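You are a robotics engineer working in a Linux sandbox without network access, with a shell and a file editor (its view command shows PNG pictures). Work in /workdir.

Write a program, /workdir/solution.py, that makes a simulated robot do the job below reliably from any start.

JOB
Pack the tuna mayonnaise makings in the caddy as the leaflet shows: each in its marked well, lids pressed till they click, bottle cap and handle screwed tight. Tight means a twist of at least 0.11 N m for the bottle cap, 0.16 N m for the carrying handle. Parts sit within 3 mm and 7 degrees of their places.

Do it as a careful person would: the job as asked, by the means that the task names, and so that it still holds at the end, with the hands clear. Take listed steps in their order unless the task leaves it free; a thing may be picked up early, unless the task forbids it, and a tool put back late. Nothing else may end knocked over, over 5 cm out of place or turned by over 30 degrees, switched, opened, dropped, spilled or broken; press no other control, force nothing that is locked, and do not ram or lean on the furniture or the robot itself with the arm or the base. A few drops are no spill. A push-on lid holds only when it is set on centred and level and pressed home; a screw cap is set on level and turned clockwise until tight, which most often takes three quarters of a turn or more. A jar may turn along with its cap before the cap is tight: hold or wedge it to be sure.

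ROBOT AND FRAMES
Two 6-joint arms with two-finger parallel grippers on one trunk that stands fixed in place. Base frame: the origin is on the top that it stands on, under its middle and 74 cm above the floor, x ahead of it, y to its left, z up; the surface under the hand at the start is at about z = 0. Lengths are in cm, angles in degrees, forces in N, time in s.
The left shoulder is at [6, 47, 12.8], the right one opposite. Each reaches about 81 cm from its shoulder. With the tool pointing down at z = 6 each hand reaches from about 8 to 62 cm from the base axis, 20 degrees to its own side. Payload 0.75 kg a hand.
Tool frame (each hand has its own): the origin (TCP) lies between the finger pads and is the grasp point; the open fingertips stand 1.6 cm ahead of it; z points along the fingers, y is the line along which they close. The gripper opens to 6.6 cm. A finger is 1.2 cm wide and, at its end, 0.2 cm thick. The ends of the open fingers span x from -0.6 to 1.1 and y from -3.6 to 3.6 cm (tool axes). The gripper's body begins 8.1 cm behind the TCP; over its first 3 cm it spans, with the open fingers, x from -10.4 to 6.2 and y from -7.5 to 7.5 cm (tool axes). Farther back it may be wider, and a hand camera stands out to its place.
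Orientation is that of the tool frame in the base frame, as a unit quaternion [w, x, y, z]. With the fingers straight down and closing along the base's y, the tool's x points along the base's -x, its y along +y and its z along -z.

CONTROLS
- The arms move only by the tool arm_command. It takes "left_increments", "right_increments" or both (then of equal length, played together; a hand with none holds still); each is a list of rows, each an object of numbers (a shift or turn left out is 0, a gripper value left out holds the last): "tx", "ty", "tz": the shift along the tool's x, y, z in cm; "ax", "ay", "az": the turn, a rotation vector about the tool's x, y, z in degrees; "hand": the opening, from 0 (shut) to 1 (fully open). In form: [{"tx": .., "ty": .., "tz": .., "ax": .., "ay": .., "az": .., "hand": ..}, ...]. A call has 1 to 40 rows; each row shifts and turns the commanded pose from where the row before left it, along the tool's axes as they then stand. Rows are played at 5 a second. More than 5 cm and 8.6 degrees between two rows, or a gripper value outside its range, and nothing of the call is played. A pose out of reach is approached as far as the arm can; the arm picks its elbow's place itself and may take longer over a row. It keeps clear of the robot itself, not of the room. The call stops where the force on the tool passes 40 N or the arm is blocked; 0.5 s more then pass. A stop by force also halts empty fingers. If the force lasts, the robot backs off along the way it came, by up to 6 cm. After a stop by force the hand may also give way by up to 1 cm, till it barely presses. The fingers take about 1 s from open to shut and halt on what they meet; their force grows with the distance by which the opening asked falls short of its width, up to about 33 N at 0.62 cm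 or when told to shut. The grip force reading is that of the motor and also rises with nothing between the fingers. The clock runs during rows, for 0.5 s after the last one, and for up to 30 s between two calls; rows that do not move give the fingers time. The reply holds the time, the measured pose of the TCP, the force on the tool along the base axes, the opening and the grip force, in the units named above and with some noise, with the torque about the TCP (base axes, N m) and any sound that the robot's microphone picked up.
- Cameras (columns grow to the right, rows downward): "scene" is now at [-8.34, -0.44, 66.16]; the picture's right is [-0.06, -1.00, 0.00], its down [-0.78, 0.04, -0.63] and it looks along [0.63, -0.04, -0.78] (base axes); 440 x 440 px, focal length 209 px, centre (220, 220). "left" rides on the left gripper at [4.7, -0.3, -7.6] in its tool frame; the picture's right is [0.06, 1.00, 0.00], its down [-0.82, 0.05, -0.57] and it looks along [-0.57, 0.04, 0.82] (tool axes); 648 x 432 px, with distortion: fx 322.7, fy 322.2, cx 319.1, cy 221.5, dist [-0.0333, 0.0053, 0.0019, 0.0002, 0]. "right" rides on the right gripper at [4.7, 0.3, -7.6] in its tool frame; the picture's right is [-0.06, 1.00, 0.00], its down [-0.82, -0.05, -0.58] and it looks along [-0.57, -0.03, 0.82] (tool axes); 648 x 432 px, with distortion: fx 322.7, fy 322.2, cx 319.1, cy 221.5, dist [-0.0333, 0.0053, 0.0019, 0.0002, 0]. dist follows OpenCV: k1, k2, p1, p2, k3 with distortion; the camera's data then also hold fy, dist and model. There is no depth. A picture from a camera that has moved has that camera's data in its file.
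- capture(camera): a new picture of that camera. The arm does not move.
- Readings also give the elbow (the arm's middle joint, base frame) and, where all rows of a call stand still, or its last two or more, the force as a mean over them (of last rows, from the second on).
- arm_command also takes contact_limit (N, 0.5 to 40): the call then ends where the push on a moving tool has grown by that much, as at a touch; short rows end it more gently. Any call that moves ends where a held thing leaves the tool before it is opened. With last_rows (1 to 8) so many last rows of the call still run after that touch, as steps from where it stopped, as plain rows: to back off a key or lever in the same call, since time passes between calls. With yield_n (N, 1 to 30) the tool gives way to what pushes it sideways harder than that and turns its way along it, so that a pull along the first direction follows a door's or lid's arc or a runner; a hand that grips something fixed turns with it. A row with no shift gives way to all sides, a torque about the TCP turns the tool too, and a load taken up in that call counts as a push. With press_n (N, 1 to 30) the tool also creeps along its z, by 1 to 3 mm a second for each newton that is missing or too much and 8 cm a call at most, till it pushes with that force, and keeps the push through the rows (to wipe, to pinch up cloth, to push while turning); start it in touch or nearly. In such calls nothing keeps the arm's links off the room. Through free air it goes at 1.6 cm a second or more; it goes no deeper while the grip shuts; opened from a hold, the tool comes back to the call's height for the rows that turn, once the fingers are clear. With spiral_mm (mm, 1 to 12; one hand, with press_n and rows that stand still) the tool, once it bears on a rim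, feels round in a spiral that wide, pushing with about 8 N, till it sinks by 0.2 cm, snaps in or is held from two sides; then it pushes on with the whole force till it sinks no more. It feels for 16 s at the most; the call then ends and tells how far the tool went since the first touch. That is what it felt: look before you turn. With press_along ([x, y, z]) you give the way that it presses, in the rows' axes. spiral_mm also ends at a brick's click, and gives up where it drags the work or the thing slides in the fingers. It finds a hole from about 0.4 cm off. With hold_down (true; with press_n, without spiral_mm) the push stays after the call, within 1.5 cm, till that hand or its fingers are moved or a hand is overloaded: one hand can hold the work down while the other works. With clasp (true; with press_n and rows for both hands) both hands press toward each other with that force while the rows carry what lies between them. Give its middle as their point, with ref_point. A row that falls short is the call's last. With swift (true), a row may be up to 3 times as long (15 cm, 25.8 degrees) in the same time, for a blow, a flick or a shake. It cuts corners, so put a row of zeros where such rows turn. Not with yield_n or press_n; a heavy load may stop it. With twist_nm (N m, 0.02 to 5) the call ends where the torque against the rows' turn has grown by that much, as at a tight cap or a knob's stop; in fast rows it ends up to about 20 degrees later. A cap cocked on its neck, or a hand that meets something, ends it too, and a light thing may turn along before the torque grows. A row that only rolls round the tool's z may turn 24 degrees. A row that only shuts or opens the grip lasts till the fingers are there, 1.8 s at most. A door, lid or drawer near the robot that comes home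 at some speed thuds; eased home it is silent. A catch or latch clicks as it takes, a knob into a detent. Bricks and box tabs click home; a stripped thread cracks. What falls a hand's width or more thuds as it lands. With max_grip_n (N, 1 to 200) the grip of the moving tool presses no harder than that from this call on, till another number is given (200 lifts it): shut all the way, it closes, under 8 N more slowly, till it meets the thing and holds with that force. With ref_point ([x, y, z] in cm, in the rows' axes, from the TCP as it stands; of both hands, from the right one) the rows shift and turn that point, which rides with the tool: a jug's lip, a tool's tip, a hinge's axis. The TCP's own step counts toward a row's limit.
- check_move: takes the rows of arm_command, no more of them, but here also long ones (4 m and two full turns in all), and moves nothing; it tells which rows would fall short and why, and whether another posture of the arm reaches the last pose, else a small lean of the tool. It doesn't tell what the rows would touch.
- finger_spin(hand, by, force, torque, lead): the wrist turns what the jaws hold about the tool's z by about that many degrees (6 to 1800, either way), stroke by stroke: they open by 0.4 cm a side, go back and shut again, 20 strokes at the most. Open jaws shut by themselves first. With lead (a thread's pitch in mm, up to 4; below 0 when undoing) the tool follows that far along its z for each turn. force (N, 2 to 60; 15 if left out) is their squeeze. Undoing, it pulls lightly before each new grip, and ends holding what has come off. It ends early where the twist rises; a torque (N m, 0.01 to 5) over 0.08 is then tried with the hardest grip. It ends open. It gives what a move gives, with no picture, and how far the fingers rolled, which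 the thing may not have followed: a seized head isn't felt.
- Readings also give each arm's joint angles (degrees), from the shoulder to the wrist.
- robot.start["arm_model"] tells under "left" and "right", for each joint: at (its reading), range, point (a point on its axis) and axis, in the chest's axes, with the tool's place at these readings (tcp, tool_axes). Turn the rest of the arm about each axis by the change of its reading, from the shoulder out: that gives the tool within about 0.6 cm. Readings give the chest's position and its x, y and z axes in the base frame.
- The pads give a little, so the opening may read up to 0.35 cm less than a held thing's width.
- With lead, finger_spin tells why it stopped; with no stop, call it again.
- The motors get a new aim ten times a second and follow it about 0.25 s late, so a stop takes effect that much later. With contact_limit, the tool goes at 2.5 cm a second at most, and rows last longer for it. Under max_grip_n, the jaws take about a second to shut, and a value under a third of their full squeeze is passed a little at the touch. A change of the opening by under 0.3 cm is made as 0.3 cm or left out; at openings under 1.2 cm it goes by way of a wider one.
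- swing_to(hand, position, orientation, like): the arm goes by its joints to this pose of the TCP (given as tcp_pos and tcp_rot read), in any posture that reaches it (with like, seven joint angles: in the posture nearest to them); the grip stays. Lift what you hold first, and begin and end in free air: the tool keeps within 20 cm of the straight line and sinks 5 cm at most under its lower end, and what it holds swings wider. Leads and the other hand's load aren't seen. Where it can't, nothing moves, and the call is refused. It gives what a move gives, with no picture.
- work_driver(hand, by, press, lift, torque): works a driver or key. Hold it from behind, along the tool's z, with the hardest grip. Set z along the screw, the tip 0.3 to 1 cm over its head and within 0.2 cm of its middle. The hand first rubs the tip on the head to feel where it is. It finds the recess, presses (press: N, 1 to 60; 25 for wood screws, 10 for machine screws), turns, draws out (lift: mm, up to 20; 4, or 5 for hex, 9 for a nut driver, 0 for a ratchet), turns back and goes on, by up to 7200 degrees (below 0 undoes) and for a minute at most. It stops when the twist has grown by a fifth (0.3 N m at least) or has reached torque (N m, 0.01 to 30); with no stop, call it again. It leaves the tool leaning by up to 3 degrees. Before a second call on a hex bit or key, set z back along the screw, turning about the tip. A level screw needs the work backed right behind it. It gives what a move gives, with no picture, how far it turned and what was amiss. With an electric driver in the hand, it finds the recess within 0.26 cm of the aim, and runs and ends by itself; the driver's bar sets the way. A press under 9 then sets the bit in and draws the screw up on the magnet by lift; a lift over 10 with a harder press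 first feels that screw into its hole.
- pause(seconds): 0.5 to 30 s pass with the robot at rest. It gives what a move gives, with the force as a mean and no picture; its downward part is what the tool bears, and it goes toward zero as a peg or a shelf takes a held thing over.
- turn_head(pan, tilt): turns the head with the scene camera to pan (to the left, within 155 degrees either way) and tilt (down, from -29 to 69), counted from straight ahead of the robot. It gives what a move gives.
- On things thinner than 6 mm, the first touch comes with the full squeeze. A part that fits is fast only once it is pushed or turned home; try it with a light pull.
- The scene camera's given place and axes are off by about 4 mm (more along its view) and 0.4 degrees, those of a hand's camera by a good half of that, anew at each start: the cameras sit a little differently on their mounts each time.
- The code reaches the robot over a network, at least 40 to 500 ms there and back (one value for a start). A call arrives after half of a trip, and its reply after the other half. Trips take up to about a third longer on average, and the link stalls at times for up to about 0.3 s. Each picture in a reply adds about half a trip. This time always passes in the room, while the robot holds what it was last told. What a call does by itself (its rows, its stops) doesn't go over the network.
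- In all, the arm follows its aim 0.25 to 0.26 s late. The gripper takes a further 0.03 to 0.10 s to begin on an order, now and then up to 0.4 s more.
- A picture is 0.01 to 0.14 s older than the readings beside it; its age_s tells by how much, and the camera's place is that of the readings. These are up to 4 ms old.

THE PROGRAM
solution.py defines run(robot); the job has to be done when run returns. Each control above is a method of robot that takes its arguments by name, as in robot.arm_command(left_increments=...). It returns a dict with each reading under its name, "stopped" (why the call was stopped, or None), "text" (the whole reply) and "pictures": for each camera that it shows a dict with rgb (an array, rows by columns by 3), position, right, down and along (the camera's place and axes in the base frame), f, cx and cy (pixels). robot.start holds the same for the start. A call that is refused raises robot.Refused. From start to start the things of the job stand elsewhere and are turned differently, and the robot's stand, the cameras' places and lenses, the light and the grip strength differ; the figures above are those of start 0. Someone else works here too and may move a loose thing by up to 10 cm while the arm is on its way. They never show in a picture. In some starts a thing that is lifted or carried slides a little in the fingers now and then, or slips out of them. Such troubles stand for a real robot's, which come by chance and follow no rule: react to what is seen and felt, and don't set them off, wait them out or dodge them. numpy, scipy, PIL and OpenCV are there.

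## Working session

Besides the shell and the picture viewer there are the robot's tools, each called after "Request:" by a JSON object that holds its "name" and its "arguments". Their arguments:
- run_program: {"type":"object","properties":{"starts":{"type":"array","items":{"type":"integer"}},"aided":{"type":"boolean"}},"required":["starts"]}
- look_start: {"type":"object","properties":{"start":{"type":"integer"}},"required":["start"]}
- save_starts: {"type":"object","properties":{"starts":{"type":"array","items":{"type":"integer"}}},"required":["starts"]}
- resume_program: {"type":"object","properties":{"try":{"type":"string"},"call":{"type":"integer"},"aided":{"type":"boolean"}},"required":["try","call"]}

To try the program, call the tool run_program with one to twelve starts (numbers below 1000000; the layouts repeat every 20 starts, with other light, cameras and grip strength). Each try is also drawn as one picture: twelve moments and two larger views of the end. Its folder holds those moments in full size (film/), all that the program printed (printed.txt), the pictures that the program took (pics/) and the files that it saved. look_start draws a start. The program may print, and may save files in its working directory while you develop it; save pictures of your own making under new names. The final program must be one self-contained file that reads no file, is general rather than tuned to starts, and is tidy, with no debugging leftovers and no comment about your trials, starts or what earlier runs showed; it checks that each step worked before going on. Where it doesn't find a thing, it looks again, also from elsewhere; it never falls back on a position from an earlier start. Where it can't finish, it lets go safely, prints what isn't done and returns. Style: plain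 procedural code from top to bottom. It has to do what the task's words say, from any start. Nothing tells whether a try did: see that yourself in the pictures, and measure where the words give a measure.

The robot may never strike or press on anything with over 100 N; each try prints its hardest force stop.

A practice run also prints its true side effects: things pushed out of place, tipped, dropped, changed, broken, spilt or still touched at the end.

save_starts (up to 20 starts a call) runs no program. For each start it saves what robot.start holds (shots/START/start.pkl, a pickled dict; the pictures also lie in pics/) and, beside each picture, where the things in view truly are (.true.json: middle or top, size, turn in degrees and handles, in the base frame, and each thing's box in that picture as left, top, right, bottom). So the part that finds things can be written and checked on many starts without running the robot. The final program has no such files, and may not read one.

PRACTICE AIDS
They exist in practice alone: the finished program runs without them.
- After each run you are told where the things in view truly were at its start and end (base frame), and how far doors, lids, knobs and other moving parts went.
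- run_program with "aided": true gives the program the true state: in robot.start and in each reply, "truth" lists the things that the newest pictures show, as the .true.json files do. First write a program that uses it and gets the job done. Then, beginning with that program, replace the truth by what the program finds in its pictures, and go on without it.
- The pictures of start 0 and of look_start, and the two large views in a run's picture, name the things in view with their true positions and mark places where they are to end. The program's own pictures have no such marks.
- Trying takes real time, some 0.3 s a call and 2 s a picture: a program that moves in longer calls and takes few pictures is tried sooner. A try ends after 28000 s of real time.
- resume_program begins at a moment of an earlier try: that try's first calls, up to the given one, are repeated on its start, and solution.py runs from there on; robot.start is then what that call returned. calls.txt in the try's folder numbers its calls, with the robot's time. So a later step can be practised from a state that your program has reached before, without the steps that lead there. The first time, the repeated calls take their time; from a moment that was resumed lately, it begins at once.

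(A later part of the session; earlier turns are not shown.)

```bash
cd /workdir && echo "### 134"; awk '/== screw_on cap/{f=1} /== screw_on handle/{f=0} f' runs/039_start134/log.txt | grep -v "identify .* 1 0\|roll\|regroup" | cut -c1-150 | head -60; echo "### 137"; awk '/== screw_on cap/{f=1} /== screw_on handle/{f=0} f' runs/039_start137/log.txt | grep -v "identify .* 1 0\|roll\|regroup" | cut -c1-150 | head -30;  echo "### 136"; grep -B12 -A3 "no room" runs/039_start136/log.txt | cut -c1-150
```

```text
### 134
[523] == screw_on cap bottle cpu 81 t 1002
[523] pick right cap lean 0
[526] look 54/0.93/0.93 cap true [35.6, -35.4, 2.1] t0 | err [-0.2  -0.04 -0.13] tilt 0.1
[530] look 58/1.00/1.00 cap true [35.6, -35.4, 2.1] t0 | err [-0.2  -0.02 -0.09] tilt 0.1
[535] squeeze 2.81 [1.3, -0.2, -0.5] 33.2
[535] closed 2.81 q [ 21.8   5.5 123.8  -1.6  51.7   5.9]
[537] grip 29/1.00/0.00 cap true [35.7, -35.4, 5.1] t0 | err [-0.29 -0.05 -0.07] tilt 0.2
[538] DROP cap [ 37.81 -11.42  15.5 ]
[539] >> Setback: test drop.
[540] LOSE 29/1.00/0.00 cap true [35.7, -35.4, 5.1] t0 | err [ 1.84 23.9  11.25] tilt 0.5
[542] search cap
[551] identify cap 4 0.63 [26.44 -9.46  5.71]
[551] locate cap 4 0.91 (array([ 37.79, -11.42,  11.05]), 4)
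[551] found cap true [37.8, -11.5, 11.1] t0 | err [-0.12 -0.03 -0.05] tilt 4.2
[551] pick right cap lean 0
[555] look 40/0.69/0.69 cap true [37.8, -11.5, 11.1] t0 | err [-0.06 -0.04 -0.07] tilt 3.7
[559] look 50/0.86/0.86 cap true [37.8, -11.5, 11.1] t0 | err [-0.12 -0.04 -0.1 ] tilt 2.9
[562] squeeze 2.81 [-1.5, -1.7, 0.1] 32.8
[562] closed 2.81 q [50.2 24.5 76.4 -4.8 78.8 40.4]
[564] grip 24/0.80/0.00 cap true [37.7, -11.6, 13.4] t1 | err [-0.11  0.   -0.07] tilt 2.6
[564] reversed False
[566] grip 18/0.60/0.00 cap true [37.8, -11.5, 17.0] t3 | err [-0.06 -0.05 -0.09] tilt 0.7
[566] caddy 78/0.93/0.00 [-0.01 -0.05 -0.   -0.01 -0.    0.02]
[568] grip 21/0.70/0.00 cap true [37.7, -11.5, 13.1] t3 | err [-0.06 -0.09 -0.02] tilt 0.7
[577] lower 0.30 False [ 0.09 -0.1   1.71]
[579] grip 23/0.77/0.00 cap true [37.7, -11.7, 12.8] t5 | err [-0.09 -0.   -0.09] tilt 0.6
[587] lower 0.30 False [0.18 0.06 1.53]
[589] grip 24/0.80/0.00 cap true [37.7, -11.7, 12.7] t5 | err [-0.08 -0.03 -0.05] tilt 0.5
[597] lower 0.30 False [0.04 0.09 0.86]
[599] grip 24/0.86/0.00 cap true [37.7, -11.7, 12.7] t6 | err [-0.12 -0.07 -0.11] tilt 0.6
[607] lower 0.30 False [ 0.44 -0.14  1.25]
[607] >> Setback: the cap does not go on its thread.
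[609] -- set_aside right
[609] >> Setback: there is no free place for the cap.
[613] grip 16/0.55/0.00 cap true [37.4, -11.1, 15.5] t3 | err [-0.05 -0.    0.01] tilt 0.5
[613] caddy 82/0.80/0.00 [-0.04 -0.04  0.01 -0.    0.01 -0.14]
[615] grip 19/0.66/0.00 cap true [37.6, -11.5, 12.9] t3 | err [-0.05  0.01 -0.04] tilt 0.4
[621] lower 0.30 True [ 0.01 -0.1   0.09]
[622] press 5  [0.9, -1.0, 2.6] [ 5.71 -8.82  7.49]
[651] caddy 119/0.89/0.00 [-0.07 -0.07  0.03 -0.03 -0.   -0.1 ]
[651] inspect 52/0.90/0.00 cap true [37.7, -11.5, 10.5] t0 | err [-0.08 -0.07 -0.05] tilt 0.1 beside 0.20 above -0.03 lean 0.1
### 137
[437] == screw_on cap bottle cpu 73 t 758
[437] pick right cap lean 0
[440] look 56/0.97/0.97 cap true [30.8, -25.1, 2.1] t0 | err [ 0.   -0.04  0.08] tilt 0.0
[444] LOSE 0/0.00/0.00 cap true [35.9, -30.0, 2.1] t0 | err [-5.07  4.88  0.08] tilt 0.0
[444] >> Setback: the cap is not where it was.
[447] search cap
[458] identify cap 4 0.98 [ 35.75 -30.53   2.01]
[458] locate cap 4 0.86 (array([ 35.8 , -30.49,   1.97]), 0)
[458] found cap true [35.9, -30.0, 2.1] t0 | err [-0.02 -0.12 -0.13] tilt 0.0
[458] pick right cap lean 0
[462] look 57/0.98/0.98 cap true [35.9, -30.0, 2.1] t0 | err [-0.08 -0.09 -0.1 ] tilt 0.0
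[465] look 57/0.98/0.98 cap true [35.9, -30.0, 2.1] t0 | err [-0.06 -0.04 -0.14] tilt 0.0
[467] squeeze 2.88 [1.1, -0.3, 0.3] 32.9
[467] closed 2.88 q [ 28.6   8.4 119.3   2.5  51.5   4.3]
[469] grip 30/1.00/0.00 cap true [35.7, -30.3, 4.9] t0 | err [-0.08  0.   -0.11] tilt 0.4
[470] DROP cap [ 36.67 -22.84  15.44]
[471] heard: thud
[471] >> Setback: test drop.
[472] LOSE 30/1.00/0.00 cap true [35.7, -30.3, 4.9] t0 | err [ 1.09  7.87 11.39] tilt 0.3
[475] search cap
[484] identify cap 4 0.98 [ 35.87 -29.82   2.12]
[484] locate cap 4 0.80 (array([ 35.88, -29.84,   2.02]), 0)
[484] found cap true [36.0, -29.4, 2.1] t180 | err [-0.04 -0.06 -0.08] tilt 0.1
[484] pick right cap lean 0
[488] look 56/0.97/0.97 cap true [36.0, -29.4, 2.1] t180 | err [-0.06 -0.01 -0.16] tilt 0.1
[491] look 55/0.95/0.95 cap true [36.0, -29.4, 2.1] t180 | err [-0.09 -0.02 -0.08] tilt 0.1
[493] squeeze 2.88 [0.3, 0.0, 5.5] 33.1
[493] closed 2.88 q [ 29.6   9.1 118.4   2.6  52.1   4.4]
[495] grip 29/1.00/0.00 cap true [35.9, -29.4, 4.8] t180 | err [-0.07 -0.03 -0.03] tilt 0.6
[495] reversed True
### 136
[369] search lid 2
[379] identify lid 2 4 0.74 [ 48.85 -21.02   1.72]
[379] locate lid 2 4 0.73 (array([ 48.2, -20.7,   2.6]), 161)
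[379] found lid 2 true [48.6, -20.7, 2.7] t161 | err [-0.09  0.09 -0.1 ] tilt 160.5
[379] pick right lid 2 lean 180
[383] look 99/0.93/0.93 lid 2 true [48.6, -20.7, 2.7] t161 | err [-0.02  0.08 -0.14] tilt 163.4
[388] look 74/0.68/0.68 lid 2 true [48.6, -20.7, 2.7] t161 | err [-0.05  0.08 -0.21] tilt 167.6
[393] squeeze 5.5 [-1.0, 0.8, -0.7] 26.1
[393] closed 5.5 q [25.5 33.9 79.4 15.8 66.4 58.9]
[395] grip 56/0.63/0.00 lid 2 true [48.6, -20.8, 5.7] t161 | err [-0.01 -0.01 -0.02] tilt 162.0
[395] reversed False
[395] -- put_down right
[395] >> Setback: the right hand has no room at the lid 2.
[395] -- regroup
[397] -- set_aside right
[397] -- put_down right
```

```bash
cd /workdir && ls && wc -l src/*.py
```

```text
an1.py
an10.py
an11.py
an12.py
an13.py
an14.py
an2.py
an3.py
an4.py
an5.py
an6.py
an7.py
an8.py
an9.py
build.sh
cal9.pkl
d1.py
d10.py
d11.py
d2.py
d3.py
d4.py
d5.py
d6.py
d7.py
d8.py
d9.py
dbg1.py
dbg2.py
dbg3.py
dev
ed.py
ev1.pkl
ev1.py
ev10.py
ev11.py
ev12.py
ev13.py
ev14.py
ev15.py
ev2.py
ev3.py
ev4.py
ev5.py
ev6.py
ev7.py
ev8.py
ev9.py
f1.txt
f2.txt
fit1.pkl
fit5.pkl
fit9.pkl
kin.py
lib.py
log.txt
mont.py
moved.py
off.py
pics
plot.py
rep.py
res.pkl
runs
sh.py
shapefit.py
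shots
sight.pkl
slides.py
slips.py
solution.py
src
start0
v
vis.py
z1.py
z2.py
z3.py
z4.py
z5.py
zoom.py
  111 src/10_head.py
   96 src/20_geometry.py
  119 src/30_motion.py
   71 src/40_pictures.py
  135 src/45_world.py
  127 src/50_edges.py
  106 src/52_parts.py
  110 src/55_travel.py
   93 src/60_calibrate.py
  167 src/65_seek.py
   81 src/67_tumbled.py
   95 src/70_plan.py
  120 src/72_look.py
  212 src/75_handle.py
  207 src/80_fitting.py
   86 src/90_run.py
 1936 total
```

```bash
cd /workdir && cat src/10_head.py src/20_geometry.py src/30_motion.py src/40_pictures.py src/45_world.py
```

```text
"""Packs the tuna mayonnaise caddy in the order of its leaflet.

The hands first calibrate themselves on the caddy's wells. Every part is then found in the hand
cameras' pictures, measured again in the grip, set in its place and checked there.
Lengths are in cm and angles in degrees. A pose is a 4 x 4 matrix; a part's frame has its origin
in the middle of its foot and its z along its axis.
"""
import cv2
import numpy as np
from scipy import ndimage
from scipy.optimize import least_squares
from scipy.spatial.transform import Rotation

# The robot.
SIDE = {'left': -1.0, 'right': 1.0}
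UPPER_ARM = np.array([6.0, 0.0, 30.0])
FOREARM = 30.0
WRIST_TO_TCP = 20.0
JOINT_LOW = np.array([-120.0, -85.0, 20.0, -100.0, -100.0, -166.0])
JOINT_HIGH = np.array([120.0, 66.0, 160.0, 100.0, 121.0, 166.0])
ELBOW_OUT = 6.5
HAND_OUT = 58.0
DEAD_BAND = np.array([0.17, 0.45, 0.27, 0.15, 0.08, 0.2])
FULL_OPENING = 6.6
PAD_X = 0.25
TIP_Z = 1.65
PINCH = np.array([PAD_X, 0.0, 1.2])
# Cuts through a finger: z, x from, x to, and y from, y to, counted from the gripping face.
FINGER = np.array([[TIP_Z, -0.3, 0.85, 0.0, 0.2], [0.0, -0.9, 1.3, 0.1, 0.95],
                   [-3.0, -2.0, 1.95, 0.3, 2.2], [-4.2, -2.4, 2.7, 0.4, 3.5],
                   [-6.5, -2.7, 2.8, 0.5, 3.6]])
# Boxes round the gripper's body: its rail, the camera, the bracket and the wrist (x from, x to,
# half width, z from, z to).
BODY = [(-3.4, 3.4, 7.5, -11.5, -7.8), (3.4, 6.2, 1.4, -10.0, -6.6), (-10.4, -3.4, 2.8, -14.0, -7.8),
        (-4.0, 4.0, 3.8, -24.0, -11.5)]

# The caddy, in a frame in the middle of its top, and the board that it stands on.
CADDY_TOP = 4.2
CADDY_HALF = np.array([9.75, 13.0])
WELLS = {'mayonnaise': (5.95, 0.0), 'olive': (5.95, 8.5), 'cucumber': (-4.25, -8.5),
         'tuna': (-4.25, 0.0), 'tomato': (-4.25, 8.5)}
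WELL_RING = 3.15
WELL_DEPTH = 1.8
BOTTLE_WELL = (5.95, -8.5)
BOTTLE_WELL_HALF = 2.5
STUD = (0.85, -4.25)
STUD_HEIGHT = 1.4
BOARD_TOP = 1.2
BOARD_MIDDLE = (4.25, 0.0)
BOARD_HALF = np.array([15.0, 40.0])
PEG = (15.45, -7.0)
PEG_TOP = 2.8
STAGE = [(-17.0, y) for y in (3, -4, -11, 10, 17)]  # places on the table in front of the board
LEAFLET_FOOT = 21.0
LEAFLET_LEAN = 35.0
LEAFLET = (3.0, 21.5, 0.0, 0.0, 33.0)

# The parts as stacks of solids: half widths in x and y, corner radius, bottom and top.
SHAPES = {'pot': [(2.37, 2.37, 2.37, 0.16, 4.73)],
          'lid': [(2.8, 2.8, 2.8, 0.0, 1.13)],
          'cap': [(1.48, 1.48, 1.48, 0.15, 1.61)],
          'bottle': [(2.07, 2.07, 0.44, 0.35, 6.06), (1.5, 1.5, 1.5, 6.06, 7.0), (0.95, 0.95, 0.95, 7.0, 8.52)],
          'handle': [(0.85, 0.85, 0.85, 0.14, 1.7), (0.83, 0.83, 0.83, 1.7, 9.8),
                     (1.2, 1.2, 1.2, 9.8, 10.7), (1.56, 1.56, 1.56, 10.7, 12.86)]}
GRIP_HEIGHT = {'pot': 3.5, 'lid': 0.7, 'cap': 0.95, 'bottle': 4.6, 'handle': 11.6}
SIDE_GRIP_HEIGHTS = {'pot': (1.2,), 'lid': (0.6,), 'cap': (0.8,), 'bottle': (2.2, 1.4), 'handle': (7.0, 8.3, 5.5, 4.0)}
# How far a grip may lean from a part's axis to carry or pass it on, and besides that to set it aside.
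LEANS = {'upright': (0, 10, 20, 28, 35), 'lying': (90, 75, 105, 62, 120), 'upturned': (137, 143)}
STAGING_LEANS = {'upright': (44, -15, -30), 'lying': (-90, -75, -105, -60, -120), 'upturned': (180, 165, -170, -160, -152, -145)}
HEIGHT = {'pot': 4.8, 'lid': 1.2, 'cap': 1.7, 'bottle': 8.5, 'handle': 13.0}
LYING = {'pot': (2.4, 90.0), 'cap': (1.5, 90.0), 'bottle': (2.1, 90.0), 'handle': (1.27, 86.0)}  # middle's height and tilt
# For what is hollow at one end: whether that is the top, and the stretch along a radius over which
# the brightness is then more uneven than this.
HOLLOWS = {'pot': (True, np.linspace(-1.9, 1.9, 61), 0.085), 'cap': (False, np.linspace(-1.2, 1.2, 61), 0.085),
           'lid': (False, np.linspace(2.05, 2.65, 16), 0.014)}
SQUEEZE = {'pot': 14, 'lid': 30, 'cap': 30, 'bottle': 30, 'handle': 30}  # newtons
POT_MOUTH = 2.18
LID_WINDOW = 1.9
LID_MOUTH = 2.48
LID_SEAT = 4.1
# For what is screwed on: its foot's height when set on and when tight, its pitch, and the twist to reach.
THREADS = {'cap': (7.8, 7.2, 0.3, 0.14), 'handle': (0.7, 0.2, 0.125, 0.19)}
SHOULDER = 1.78
LEMON = (3.48, 1.24, 0.93)  # its height on the bottle, half width and half height

# Colours as log(red / green) and log(blue / green).
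WOOD = np.array([0.2, -0.33])
WELL_TINTS = {'olive': (0.55, 0.8), 'mayonnaise': (-0.8, 0.65), 'tomato': (1.1, 0.0),
              'tuna': (0.18, -1.2), 'cucumber': (-0.85, -0.65)}
TINTS = {'olive': (0.5, 0.7), 'mayonnaise': (-0.45, 0.6), 'tomato': (1.15, -0.15), 'tuna': (0.23, -1.6),
         'cucumber': (-0.55, -0.7), 'cap': (-0.55, -0.48), 'bottle': (0.1, -1.1), 'handle': (0.33, -0.27)}
# What gives a part away from afar: the mark's height, a blur, two radii between which the colour
# steps, and the least size of that step.
MARKS = {'pot': (2.4, 1.6, 0.0, 5.5, 0.08), 'cap': (1.0, 0.5, 0.0, 2.8, 0.2), 'bottle': (3.5, 0.3, 0.0, 2.0, 0.15),
         'lid': (1.2, 0.2, 2.35, 1.1, 0.15), 'handle': (1.6, 0.4, 0.5, 2.6, 0.2)}
LOOKALIKES = [('lid', 'bottle'), ('cucumber', 'cap')]
LUMP = {'pot': 1.5, 'lid': 1.5, 'cap': 0.9, 'bottle': 1.6, 'handle': 1.0}  # the blur that makes a part one lump

# Where the left hand looks for parts, the right one likewise on its side: place, yaw and lean.
SURVEY = [((-16, 14), 0, 5), ((-2, 28), 0, 5), ((10, 28), 0, 5), ((22, 28), 0, 5), ((16, 9), -75, 10), ((17, -1), -55, 22)]
SECOND_LOOKS = [((0, 3), -50, 12), ((14, 18), -20, 5), ((3, 19), -70, 5), ((15, 36), -60, 5), ((-6, 38), 40, 5),
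                ((26, 33), 30, 10), ((15, 4), 0, 15), ((-16, 2), -60, 5), ((-16, 28), 0, 5), ((8, 46), 30, 10)]
CONVINCING = 0.55

STATE = {}
ARMS = {}
THINGS = {}


class Setback(Exception):
    """A step did not work out; the caller may look again and retry."""
# ---------------------------------------------------------------- poses and kinematics

def shift(x=0.0, y=0.0, z=0.0):
    pose = np.eye(4)
    pose[:3, 3] = x, y, z
    return pose


def turn(axis, angle):
    i, j = {'x': (1, 2), 'y': (2, 0), 'z': (0, 1)}[axis]
    pose = np.eye(4)
    pose[i, i] = pose[j, j] = np.cos(np.radians(angle))
    pose[j, i] = np.sin(np.radians(angle))
    pose[i, j] = -pose[j, i]
    return pose


def motion(step):
    """The pose made of a shift and a rotation vector."""
    pose = shift(*step[:3])
    pose[:3, :3] = cv2.Rodrigues(np.radians(np.asarray(step[3:], float)))[0]
    return pose


def step_of(pose):
    return np.r_[pose[:3, 3], Rotation.from_matrix(pose[:3, :3]).as_rotvec(degrees=True)]


def inv(pose):
    return np.linalg.inv(pose)


def apply(pose, points):
    return np.asarray(points, float) @ pose[:3, :3].T + pose[:3, 3]


def unit(vectors):
    return vectors / np.maximum(np.linalg.norm(vectors, axis=-1, keepdims=True), 1e-9)


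def wrap(angle, period=360.0):
    return (angle + period / 2) % period - period / 2


def heading(vector):
    return np.degrees(np.arctan2(vector[1], vector[0]))


def tilt(pose):
    return np.degrees(np.arccos(np.clip(pose[2, 2], -1, 1)))


def alike(first, second):
    """Whether two poses lie within 2.5 cm and 30 degrees of each other."""
    return np.linalg.norm(first[:3, 3] - second[:3, 3]) < 2.5 and np.trace(first[:3, :3].T @ second[:3, :3]) > 2.73


def pointing_down(yaw, lean=0.0):
    """Tool axes with the camera facing along yaw and the fingers leaning that way."""
    return turn('z', yaw) @ turn('y', 180 - lean)


def forward(hand, q):
    side = SIDE[hand]
    return (shift(*ARMS[hand]['shoulder']) @ turn('z', side * q[0]) @ turn('y', q[1])
            @ shift(*UPPER_ARM) @ turn('y', q[2]) @ shift(z=FOREARM) @ turn('z', side * q[3])
            @ turn('y', q[4]) @ turn('z', side * q[5]) @ shift(z=WRIST_TO_TCP))


def inverse(hand, pose):
    """Joint angles for a tool pose, elbow up and forearm unflipped; a straight arm if too far."""
    wrist = pose[:3, 3] - WRIST_TO_TCP * pose[:3, 2] - ARMS[hand]['shoulder']
    upper, span = np.linalg.norm(UPPER_ARM), np.linalg.norm(wrist)
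    crook = heading(UPPER_ARM[::-2])
    slope = heading((wrist[2], np.hypot(wrist[0], wrist[1])))
    near, far = np.degrees(np.arccos(np.clip(
        [(upper ** 2 + span ** 2 - FOREARM ** 2) / (2 * upper * span),
         (FOREARM ** 2 + span ** 2 - upper ** 2) / (2 * FOREARM * span)], -1, 1)))
    rest = (turn('z', heading(wrist)) @ turn('y', slope + far)).T[:3, :3] @ pose[:3, :3]
    roll, pitch, spin = heading(rest[:2, 2]), tilt(rest), heading((-rest[2, 0], rest[2, 1]))
    if abs(roll) > 90:
        roll, pitch, spin = wrap(roll + 180), -pitch, wrap(spin + 180)
    side = SIDE[hand]
    return np.array([side * heading(wrist), slope - near - crook, near + far + crook,
                     side * roll, pitch, side * spin])


def elbow_room(hand, q):
    """How much farther the elbow may swing out to its side."""
    return ELBOW_OUT + SIDE[hand] * (turn('z', SIDE[hand] * q[0]) @ turn('y', q[1]) @ shift(*UPPER_ARM))[1, 3]


def joint_room(hand, pose):
    """Degrees by which the tightest joint stays inside its range, the elbow kept from swinging out."""
    q = inverse(hand, pose) - ARMS[hand]['offsets']
    return min((q - JOINT_LOW).min(), (JOINT_HIGH - q).min(), 2 * elbow_room(hand, q))
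# ---------------------------------------------------------------- moving the arms

def call(control, **arguments):
    """Uses a control of the robot and keeps its readings."""
    try:
        reply = getattr(STATE['robot'], control)(**arguments)
    except STATE['robot'].Refused as refusal:
        raise Setback(f'{control} was refused: {refusal}')
    if 'left_tcp_pos' in reply:
        STATE['reading'] = reply
    STATE['sounds'] += [line for line in reply['text'].split('\n') if line.startswith('heard')]
    return reply


def other(hand):
    return 'left' if hand == 'right' else 'right'


def read_pose(hand):
    """The tool's pose as the motors report it."""
    w, x, y, z = STATE['reading'][hand + '_tcp_rot']
    pose = shift(*STATE['reading'][hand + '_tcp_pos'])
    pose[:3, :3] = Rotation.from_quat([x, y, z, w]).as_matrix()
    return pose


def read_joints(hand):
    return np.delete(np.array(STATE['reading'][hand + '_joint angles'], float), 2)


def corrected(hand, q, pose, offsets):
    """Where something on the hand truly is that the motors report at this pose."""
    return forward(hand, q + offsets) @ inv(forward(hand, q)) @ pose


def tool_pose(hand):
    return corrected(hand, read_joints(hand), read_pose(hand), ARMS[hand]['offsets'])


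def opening(hand):
    return STATE['reading'][hand + '_gripper_width']


def line(hand, start, end, stride=3.0):
    """Poses along a straight way; the tool spins the way round that its wrist allows."""
    change = SIDE[hand] * (inverse(hand, end) - inverse(hand, start))
    spin = change[0] - change[5]
    rest = step_of(inv(turn('z', spin) @ start) @ end)[3:]
    if np.linalg.norm(step_of(inv(start) @ end)[3:]) < np.linalg.norm(rest) and abs(spin) < 90:
        spin, rest = 0.0, step_of(inv(start) @ end)[3:]
    way = end[:3, 3] - start[:3, 3]
    count = int(max(np.linalg.norm(way) / stride, (abs(spin) + np.linalg.norm(rest)) / 6.6)) + 1
    poses = []
    for part in np.arange(1, count + 1) / count:
        pose = turn('z', spin * part) @ start @ motion(np.r_[0, 0, 0, rest * part])
        pose[:3, 3] = start[:3, 3] + way * part
        poses.append(pose)
    return poses


def follow(hand, poses):
    """Moves the tool through true poses. Each joint is led by its friction's dead band."""
    arm = ARMS[hand]
    poses = [pose for start, end in zip([tool_pose(hand)] + poses, poses) for pose in line(hand, start, end, 3.5)]
    for first in range(0, len(poses), 40):
        q = inverse(hand, tool_pose(hand)) - arm['offsets']
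        lead, rows = arm['lead'], []
        aim = forward(hand, q + lead)
        for pose in poses[first:first + 40]:
            goal = inverse(hand, pose) - arm['offsets']
            share = np.minimum(np.abs(goal - q) / 0.15, 1.0) ** 2
            lead = lead + share * (np.sign(goal - q) * DEAD_BAND - lead)
            q, last, aim = goal, aim, forward(hand, goal + lead)
            rows.append(dict(zip(('tx', 'ty', 'tz', 'ax', 'ay', 'az'), step_of(inv(last) @ aim).tolist())))
        reply = call('arm_command', **{hand + '_increments': rows})
        reached = inverse(hand, tool_pose(hand)) - arm['offsets']
        arm['lead'] = np.clip(q + lead - reached, -DEAD_BAND, DEAD_BAND) * (not reply['stopped'])
        if reply['stopped']:
            raise Setback(f'the {hand} hand was {reply["stopped"]}')


def move(hand, pose, stride=3.0):
    follow(hand, line(hand, tool_pose(hand), pose, stride))


def settle(hand, pose, within=0.1, point=(PAD_X, 0.0, 1.0), tries=12):
    """Nudges the tool until the given point on it is where it should be; its height matters least."""
    for attempt in range(tries):
        now = tool_pose(hand)
        miss = apply(now, point) - apply(pose, point)
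        slack = np.clip(miss[2], -within, 2 * within)
        left = max(np.hypot(miss[0], miss[1]), 0.6 * abs(miss[2] - slack),
                   0.06 * np.linalg.norm(step_of(inv(now) @ pose)[3:]))
        if left <= within * (1 + 0.08 * attempt):
            return
        move(hand, shift(z=slack) @ pose)


def set_opening(hand, width):
    """Opens or shuts the empty fingers and waits for them."""
    call('arm_command', **{hand + '_increments': [{'hand': float(np.clip(width / FULL_OPENING, 0, 1))}] * 3})


def squeeze(hand, force):
    call('arm_command', **{hand + '_increments': [{'hand': 0.0}] * 6}, max_grip_n=force)


def press(hand, force, rows=8, **options):
    """Pushes straight down with this force."""
    down = (-tool_pose(hand)[2, :3]).tolist()
    call('arm_command', **{hand + '_increments': [{}] * rows}, press_n=force, press_along=down, **options)


def roll(hand, angle, step, pitch=0.0, **options):
    """Turns the wrist, clockwise from above, and follows a thread; tells how far, and if it was stopped."""
    count, before = int(abs(angle) / step) + 1, read_joints(hand)[5]
    row = {'az': angle / count, 'tz': pitch * angle / 360 / count}
    reply = call('arm_command', **{hand + '_increments': [row] * count}, **options)
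    return SIDE[hand] * (read_joints(hand)[5] - before), bool(reply['stopped'])
# ---------------------------------------------------------------- pictures

def make_view(picture, hand=None):
    """A picture with what the searches need: colour features, a mask and the camera's pose."""
    reported = shift(*picture['position'])
    axes = np.array([picture['right'], picture['down'], picture['along']], float).T
    reported[:3, :3] = Rotation.from_matrix(axes).as_matrix()
    image = cv2.GaussianBlur(picture['rgb'].astype(np.float32), (0, 0), 0.6)
    logs = np.log(image + 8)
    view = {'hand': hand, 'image': image, 'reported': reported, 'camera': reported,
            'colour': np.dstack([logs.mean(2), logs[..., 0] - logs[..., 1], logs[..., 2] - logs[..., 1]]),
            'focal': np.array([picture['f'], picture.get('fy', picture['f'])], float),
            'centre': np.array([picture['cx'], picture['cy']], float) - 0.5,
            'lens': np.array(picture.get('dist', np.zeros(5)), float),
            'free': np.ones(image.shape[:2], np.float32)}
    if hand:
        view.update(joints=read_joints(hand), on_tool=inv(read_pose(hand)) @ reported, opening=opening(hand))
        place_camera(view)
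    return view


def place_camera(view):
    """Puts the view's camera where the calibration says, and masks the fingers."""
    arm = ARMS[view['hand']]
    view['camera'] = corrected(view['hand'], view['joints'], view['reported'], arm['offsets']) @ motion(arm['mount'])
    view['tool'] = view['camera'] @ inv(view['on_tool'] @ motion(arm['mount']))
    hidden = np.zeros(view['free'].shape, np.uint8)
    for side in (-1, 1):
        cuts = [[(x, side * (view['opening'] / 2 + y), z) for x in (x0, x1) for y in (y0, y1)]
                for z, x0, x1, y0, y1 in FINGER]
        for near, far in zip(cuts, cuts[1:]):
            corners = project(view, apply(view['tool'], near + far))
            cv2.fillConvexPoly(hidden, cv2.convexHull(np.round(corners).astype(np.int32)), 1)
    view['free'] = 1 - cv2.dilate(hidden, np.ones((7, 7), np.uint8)).astype(np.float32)


def photograph(camera):
    picture = call('capture', camera=camera)['pictures'][camera]
    return make_view(picture, camera if camera in SIDE else None)


def project(view, points):
    """Pixels of points in the base frame."""
    local = (np.asarray(points, float) - view['camera'][:3, 3]) @ view['camera'][:3, :3]
    depth = np.maximum(local[..., 2], 0.2)
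    x, y = local[..., 0] / depth, local[..., 1] / depth
    k1, k2, p1, p2, k3 = view['lens']
    r2 = np.minimum(x * x + y * y, 3.0)
    gain = 1 + r2 * (k1 + r2 * (k2 + r2 * k3))
    bent = np.stack([x * gain + 2 * p1 * x * y + p2 * (r2 + 2 * x * x),
                     y * gain + p1 * (r2 + 2 * y * y) + 2 * p2 * x * y], -1)
    return np.clip(bent * view['focal'] + view['centre'], -5000, 5000)


def on_level(view, pixels, z):
    """The points at height z that these pixels show."""
    matrix = np.diag(np.r_[view['focal'], 1.0])
    matrix[:2, 2] = view['centre']
    flat = cv2.undistortPoints(np.asarray(pixels, float).reshape(-1, 1, 2), matrix, view['lens']).reshape(-1, 2)
    rays = np.c_[flat, np.ones(len(flat))] @ view['camera'][:3, :3].T
    eye = view['camera'][:3, 3]
    return eye + rays * ((z - eye[2]) / np.minimum(rays[:, 2], -1e-3))[:, None]


def sample(layer, pixels):
    """Values of a picture layer at pixels of any shape; zero outside the picture."""
    flat = np.asarray(pixels, np.float32).reshape(-1, 2)
    padded = np.zeros(((len(flat) // 1000 + 1) * 1000, 2), np.float32)
    padded[:len(flat)] = flat
    values = cv2.remap(layer, padded.reshape(-1, 1000, 2), None, cv2.INTER_LINEAR)
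    return values.reshape(len(padded), -1)[:len(flat)].reshape(np.shape(pixels)[:-1] + layer.shape[2:])
# ---------------------------------------------------------------- what stands where

def hand_solids(hand, tool, width):
    body = [(hand, tool @ shift((x0 + x1) / 2), ((x1 - x0) / 2, half, 0, z0, z1)) for x0, x1, half, z0, z1 in BODY]
    return body + [(hand, tool @ shift(PAD_X, side * (width / 2 + half)), (wide, half, 0, z0, z1)) for side in (-1, 1)
                   for wide, half, z0, z1 in ((1.0, 0.45, -0.5, TIP_Z), (2.3, 1.3, -7.8, -0.5))]


def as_world(listed):
    """The names, frames and sizes of a list of solids."""
    names, frames, sizes = zip(*listed)
    return np.array(names), inv(np.array(frames)).astype(np.float32), np.array(sizes, np.float32)


def solids(without=(), moved=(None, None)):
    """All known solids but the named ones, with one part moved."""
    caddy, table = STATE['caddy'], STATE['table']
    listed = [('table', table, (200, 200, 0, -10, 0)),
              ('board', table @ shift(*BOARD_MIDDLE), (*BOARD_HALF, 0, -1, BOARD_TOP)),
              ('caddy', caddy, (*CADDY_HALF, 0.3, -CADDY_TOP, 0)),
              ('stud', caddy @ shift(*STUD), (0.6, 0.6, 0.6, -1, STUD_HEIGHT)),
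              ('peg', table @ shift(*PEG), (0.35, 0.35, 0.35, 0, PEG_TOP)),
              ('leaflet', table @ shift(LEAFLET_FOOT) @ turn('y', LEAFLET_LEAN) @ shift(3), LEAFLET),
              ('mast', np.eye(4), (3.0, 3.0, 3.0, 0, 70)), ('mast', np.eye(4), (6.0, 6.0, 6.0, 0, 2))]
    for name, thing in THINGS.items():
        pose = moved[1] if name == moved[0] else pose_of(name)
        listed += [(name, pose, solid) for solid in SHAPES[thing['kind']] if pose is not None]
    for hand in SIDE:
        listed += [('wall', shift(y=SIDE[hand] * (HAND_OUT + 20)), (200, 20, 0, 0, 200))]
        listed += hand_solids(hand, tool_pose(hand), opening(hand))
    return as_world([solid for solid in listed if solid[0] not in without])


def holder(name):
    return next((hand for hand, arm in ARMS.items() if arm['held'] == name), None)


def pose_of(name):
    """Where a part is; None if that is not known."""
    hand, thing = holder(name), THINGS[name]
    if hand:
        return tool_pose(hand) @ ARMS[hand]['grip']
    return STATE['caddy'] @ thing['pose'] if thing['packed'] else thing['pose']


def set_pose(name, pose, packed=False):
    """Notes where a part rests; what is packed goes along with the caddy."""
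    THINGS[name].update(pose=inv(STATE['caddy']) @ pose if packed else pose, packed=packed)


def middle_of(kind, pose):
    return apply(pose, (0, 0, HEIGHT[kind] / 2))


def lying_pose(kind, place, direction):
    """The pose of a part that lies on its side at this place."""
    height, slope = LYING[kind]
    return shift(*place) @ shift(z=height) @ turn('z', direction) @ turn('y', slope) @ shift(z=-HEIGHT[kind] / 2)


def upturned(kind):
    """The pose of a part that stands on its head at the origin."""
    return shift(z=HEIGHT[kind]) @ turn('x', 180)


def stances(pose):
    """The ways up into which a hand from above can turn a part from this pose, the nearest first."""
    turns = {stance: abs(tilt(pose) - slope) for stance, slope in (('upright', 7), ('lying', 95), ('upturned', 170))}
    return sorted((stance for stance in turns if turns[stance] < 72), key=turns.get)


def distances(points, world):
    """How far each point is outside each solid: an array of solids by points."""
    _, frames, sizes = world
    x, y, z = (frames[:, :3, :3] @ np.asarray(points, np.float32).T + frames[:, :3, 3:]).transpose(1, 0, 2)
    half_x, half_y, corner, low, high = sizes.T[:, :, None]

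    def joined(a, b):
        return np.hypot(np.maximum(a, 0), np.maximum(b, 0)) + np.minimum(np.maximum(a, b), 0)

    return joined(joined(np.abs(x) - half_x + corner, np.abs(y) - half_y + corner) - corner,
                  np.maximum(low - z, z - high))


def in_sight_of(view, points, moved=(None, None)):
    """Which of these points no solid hides from the view's camera."""
    rays = view['camera'][:3, 3] - points
    steps = np.r_[0.3, 0.6, np.arange(1.0, 14.0, 0.7)]
    along = points[:, None] + unit(rays)[:, None] * steps[:, None]
    world = solids(('table', 'board', 'leaflet', 'wall', 'mast', 'left', 'right'), moved)
    depth = distances(along.reshape(-1, 3), world).min(0).reshape(len(points), len(steps))
    central = -unit(rays) @ view['camera'][:3, 2] > 0.55
    return central & (depth > np.interp(steps, (0.3, 2.0, 4.0), (-0.1, -0.05, 0.15))).all(1)


def perimeter(solid, spacing):
    """Points round a solid's cross-section, and their outward normals."""
    half_x, half_y, corner = solid[:3]
    points, normals = [], []
    for quarter, signs in enumerate(np.array([[1, 1], [-1, 1], [-1, -1], [1, -1]])):
        middle = signs * (half_x - corner, half_y - corner)
        count = max(3, int(corner * np.pi / 2 / spacing))
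        angles = (quarter + (np.arange(count) + 0.5) / count) * np.pi / 2
        normals += list(np.c_[np.cos(angles), np.sin(angles)])
        points += list(middle + corner * np.array(normals[-count:]))
        ahead = np.round([-np.sin(quarter * np.pi / 2), np.cos(quarter * np.pi / 2)])
        onward = np.array([-ahead[1], ahead[0]])
        for length in np.arange(spacing / 2, -2 * middle @ onward, spacing):
            points.append(middle + corner * ahead + length * onward)
            normals.append(ahead)
    return np.pad(points, ((0, 0), (0, 1))), np.pad(normals, ((0, 0), (0, 1)))


def skin(kind):
    """Points on a part's surface."""
    return np.vstack([perimeter(solid, 1.2)[0] + (0, 0, z) for solid in SHAPES[kind]
                      for z in np.linspace(solid[3], solid[4], 2 + int((solid[4] - solid[3]) / 1.6))])


def hand_points(width):
    """Points on the gripper at this opening."""
    points = []
    for z in (TIP_Z, 1.1, 0.5, 0.0, -0.8, -1.6, -2.4, -3.3, -4.2, -5.4, -6.5):
        x0, x1, y0, y1 = (np.interp(-z, -FINGER[:, 0], column) for column in FINGER[:, 1:].T)
        points += [(x, side * (width / 2 + y), z) for side in (-1, 1) for y in (y0, y1)
                   for x in np.linspace(x0, x1, 3)]
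    for x0, x1, half, z0, z1 in BODY:
        xs, ys, zs = (np.linspace(a, b, 2 + int((b - a) / 2.3)) for a, b in ((x0, x1), (-half, half), (z0, z1)))
        points += [(x, y, z) for x in xs for y in ys for z in zs if x in (x0, x1) or abs(y) == half or z == z1]
    return np.array(points)


def room(points, world):
    """The least distance from these points to any solid."""
    return float(distances(points.reshape(-1, 3), world).min())
```

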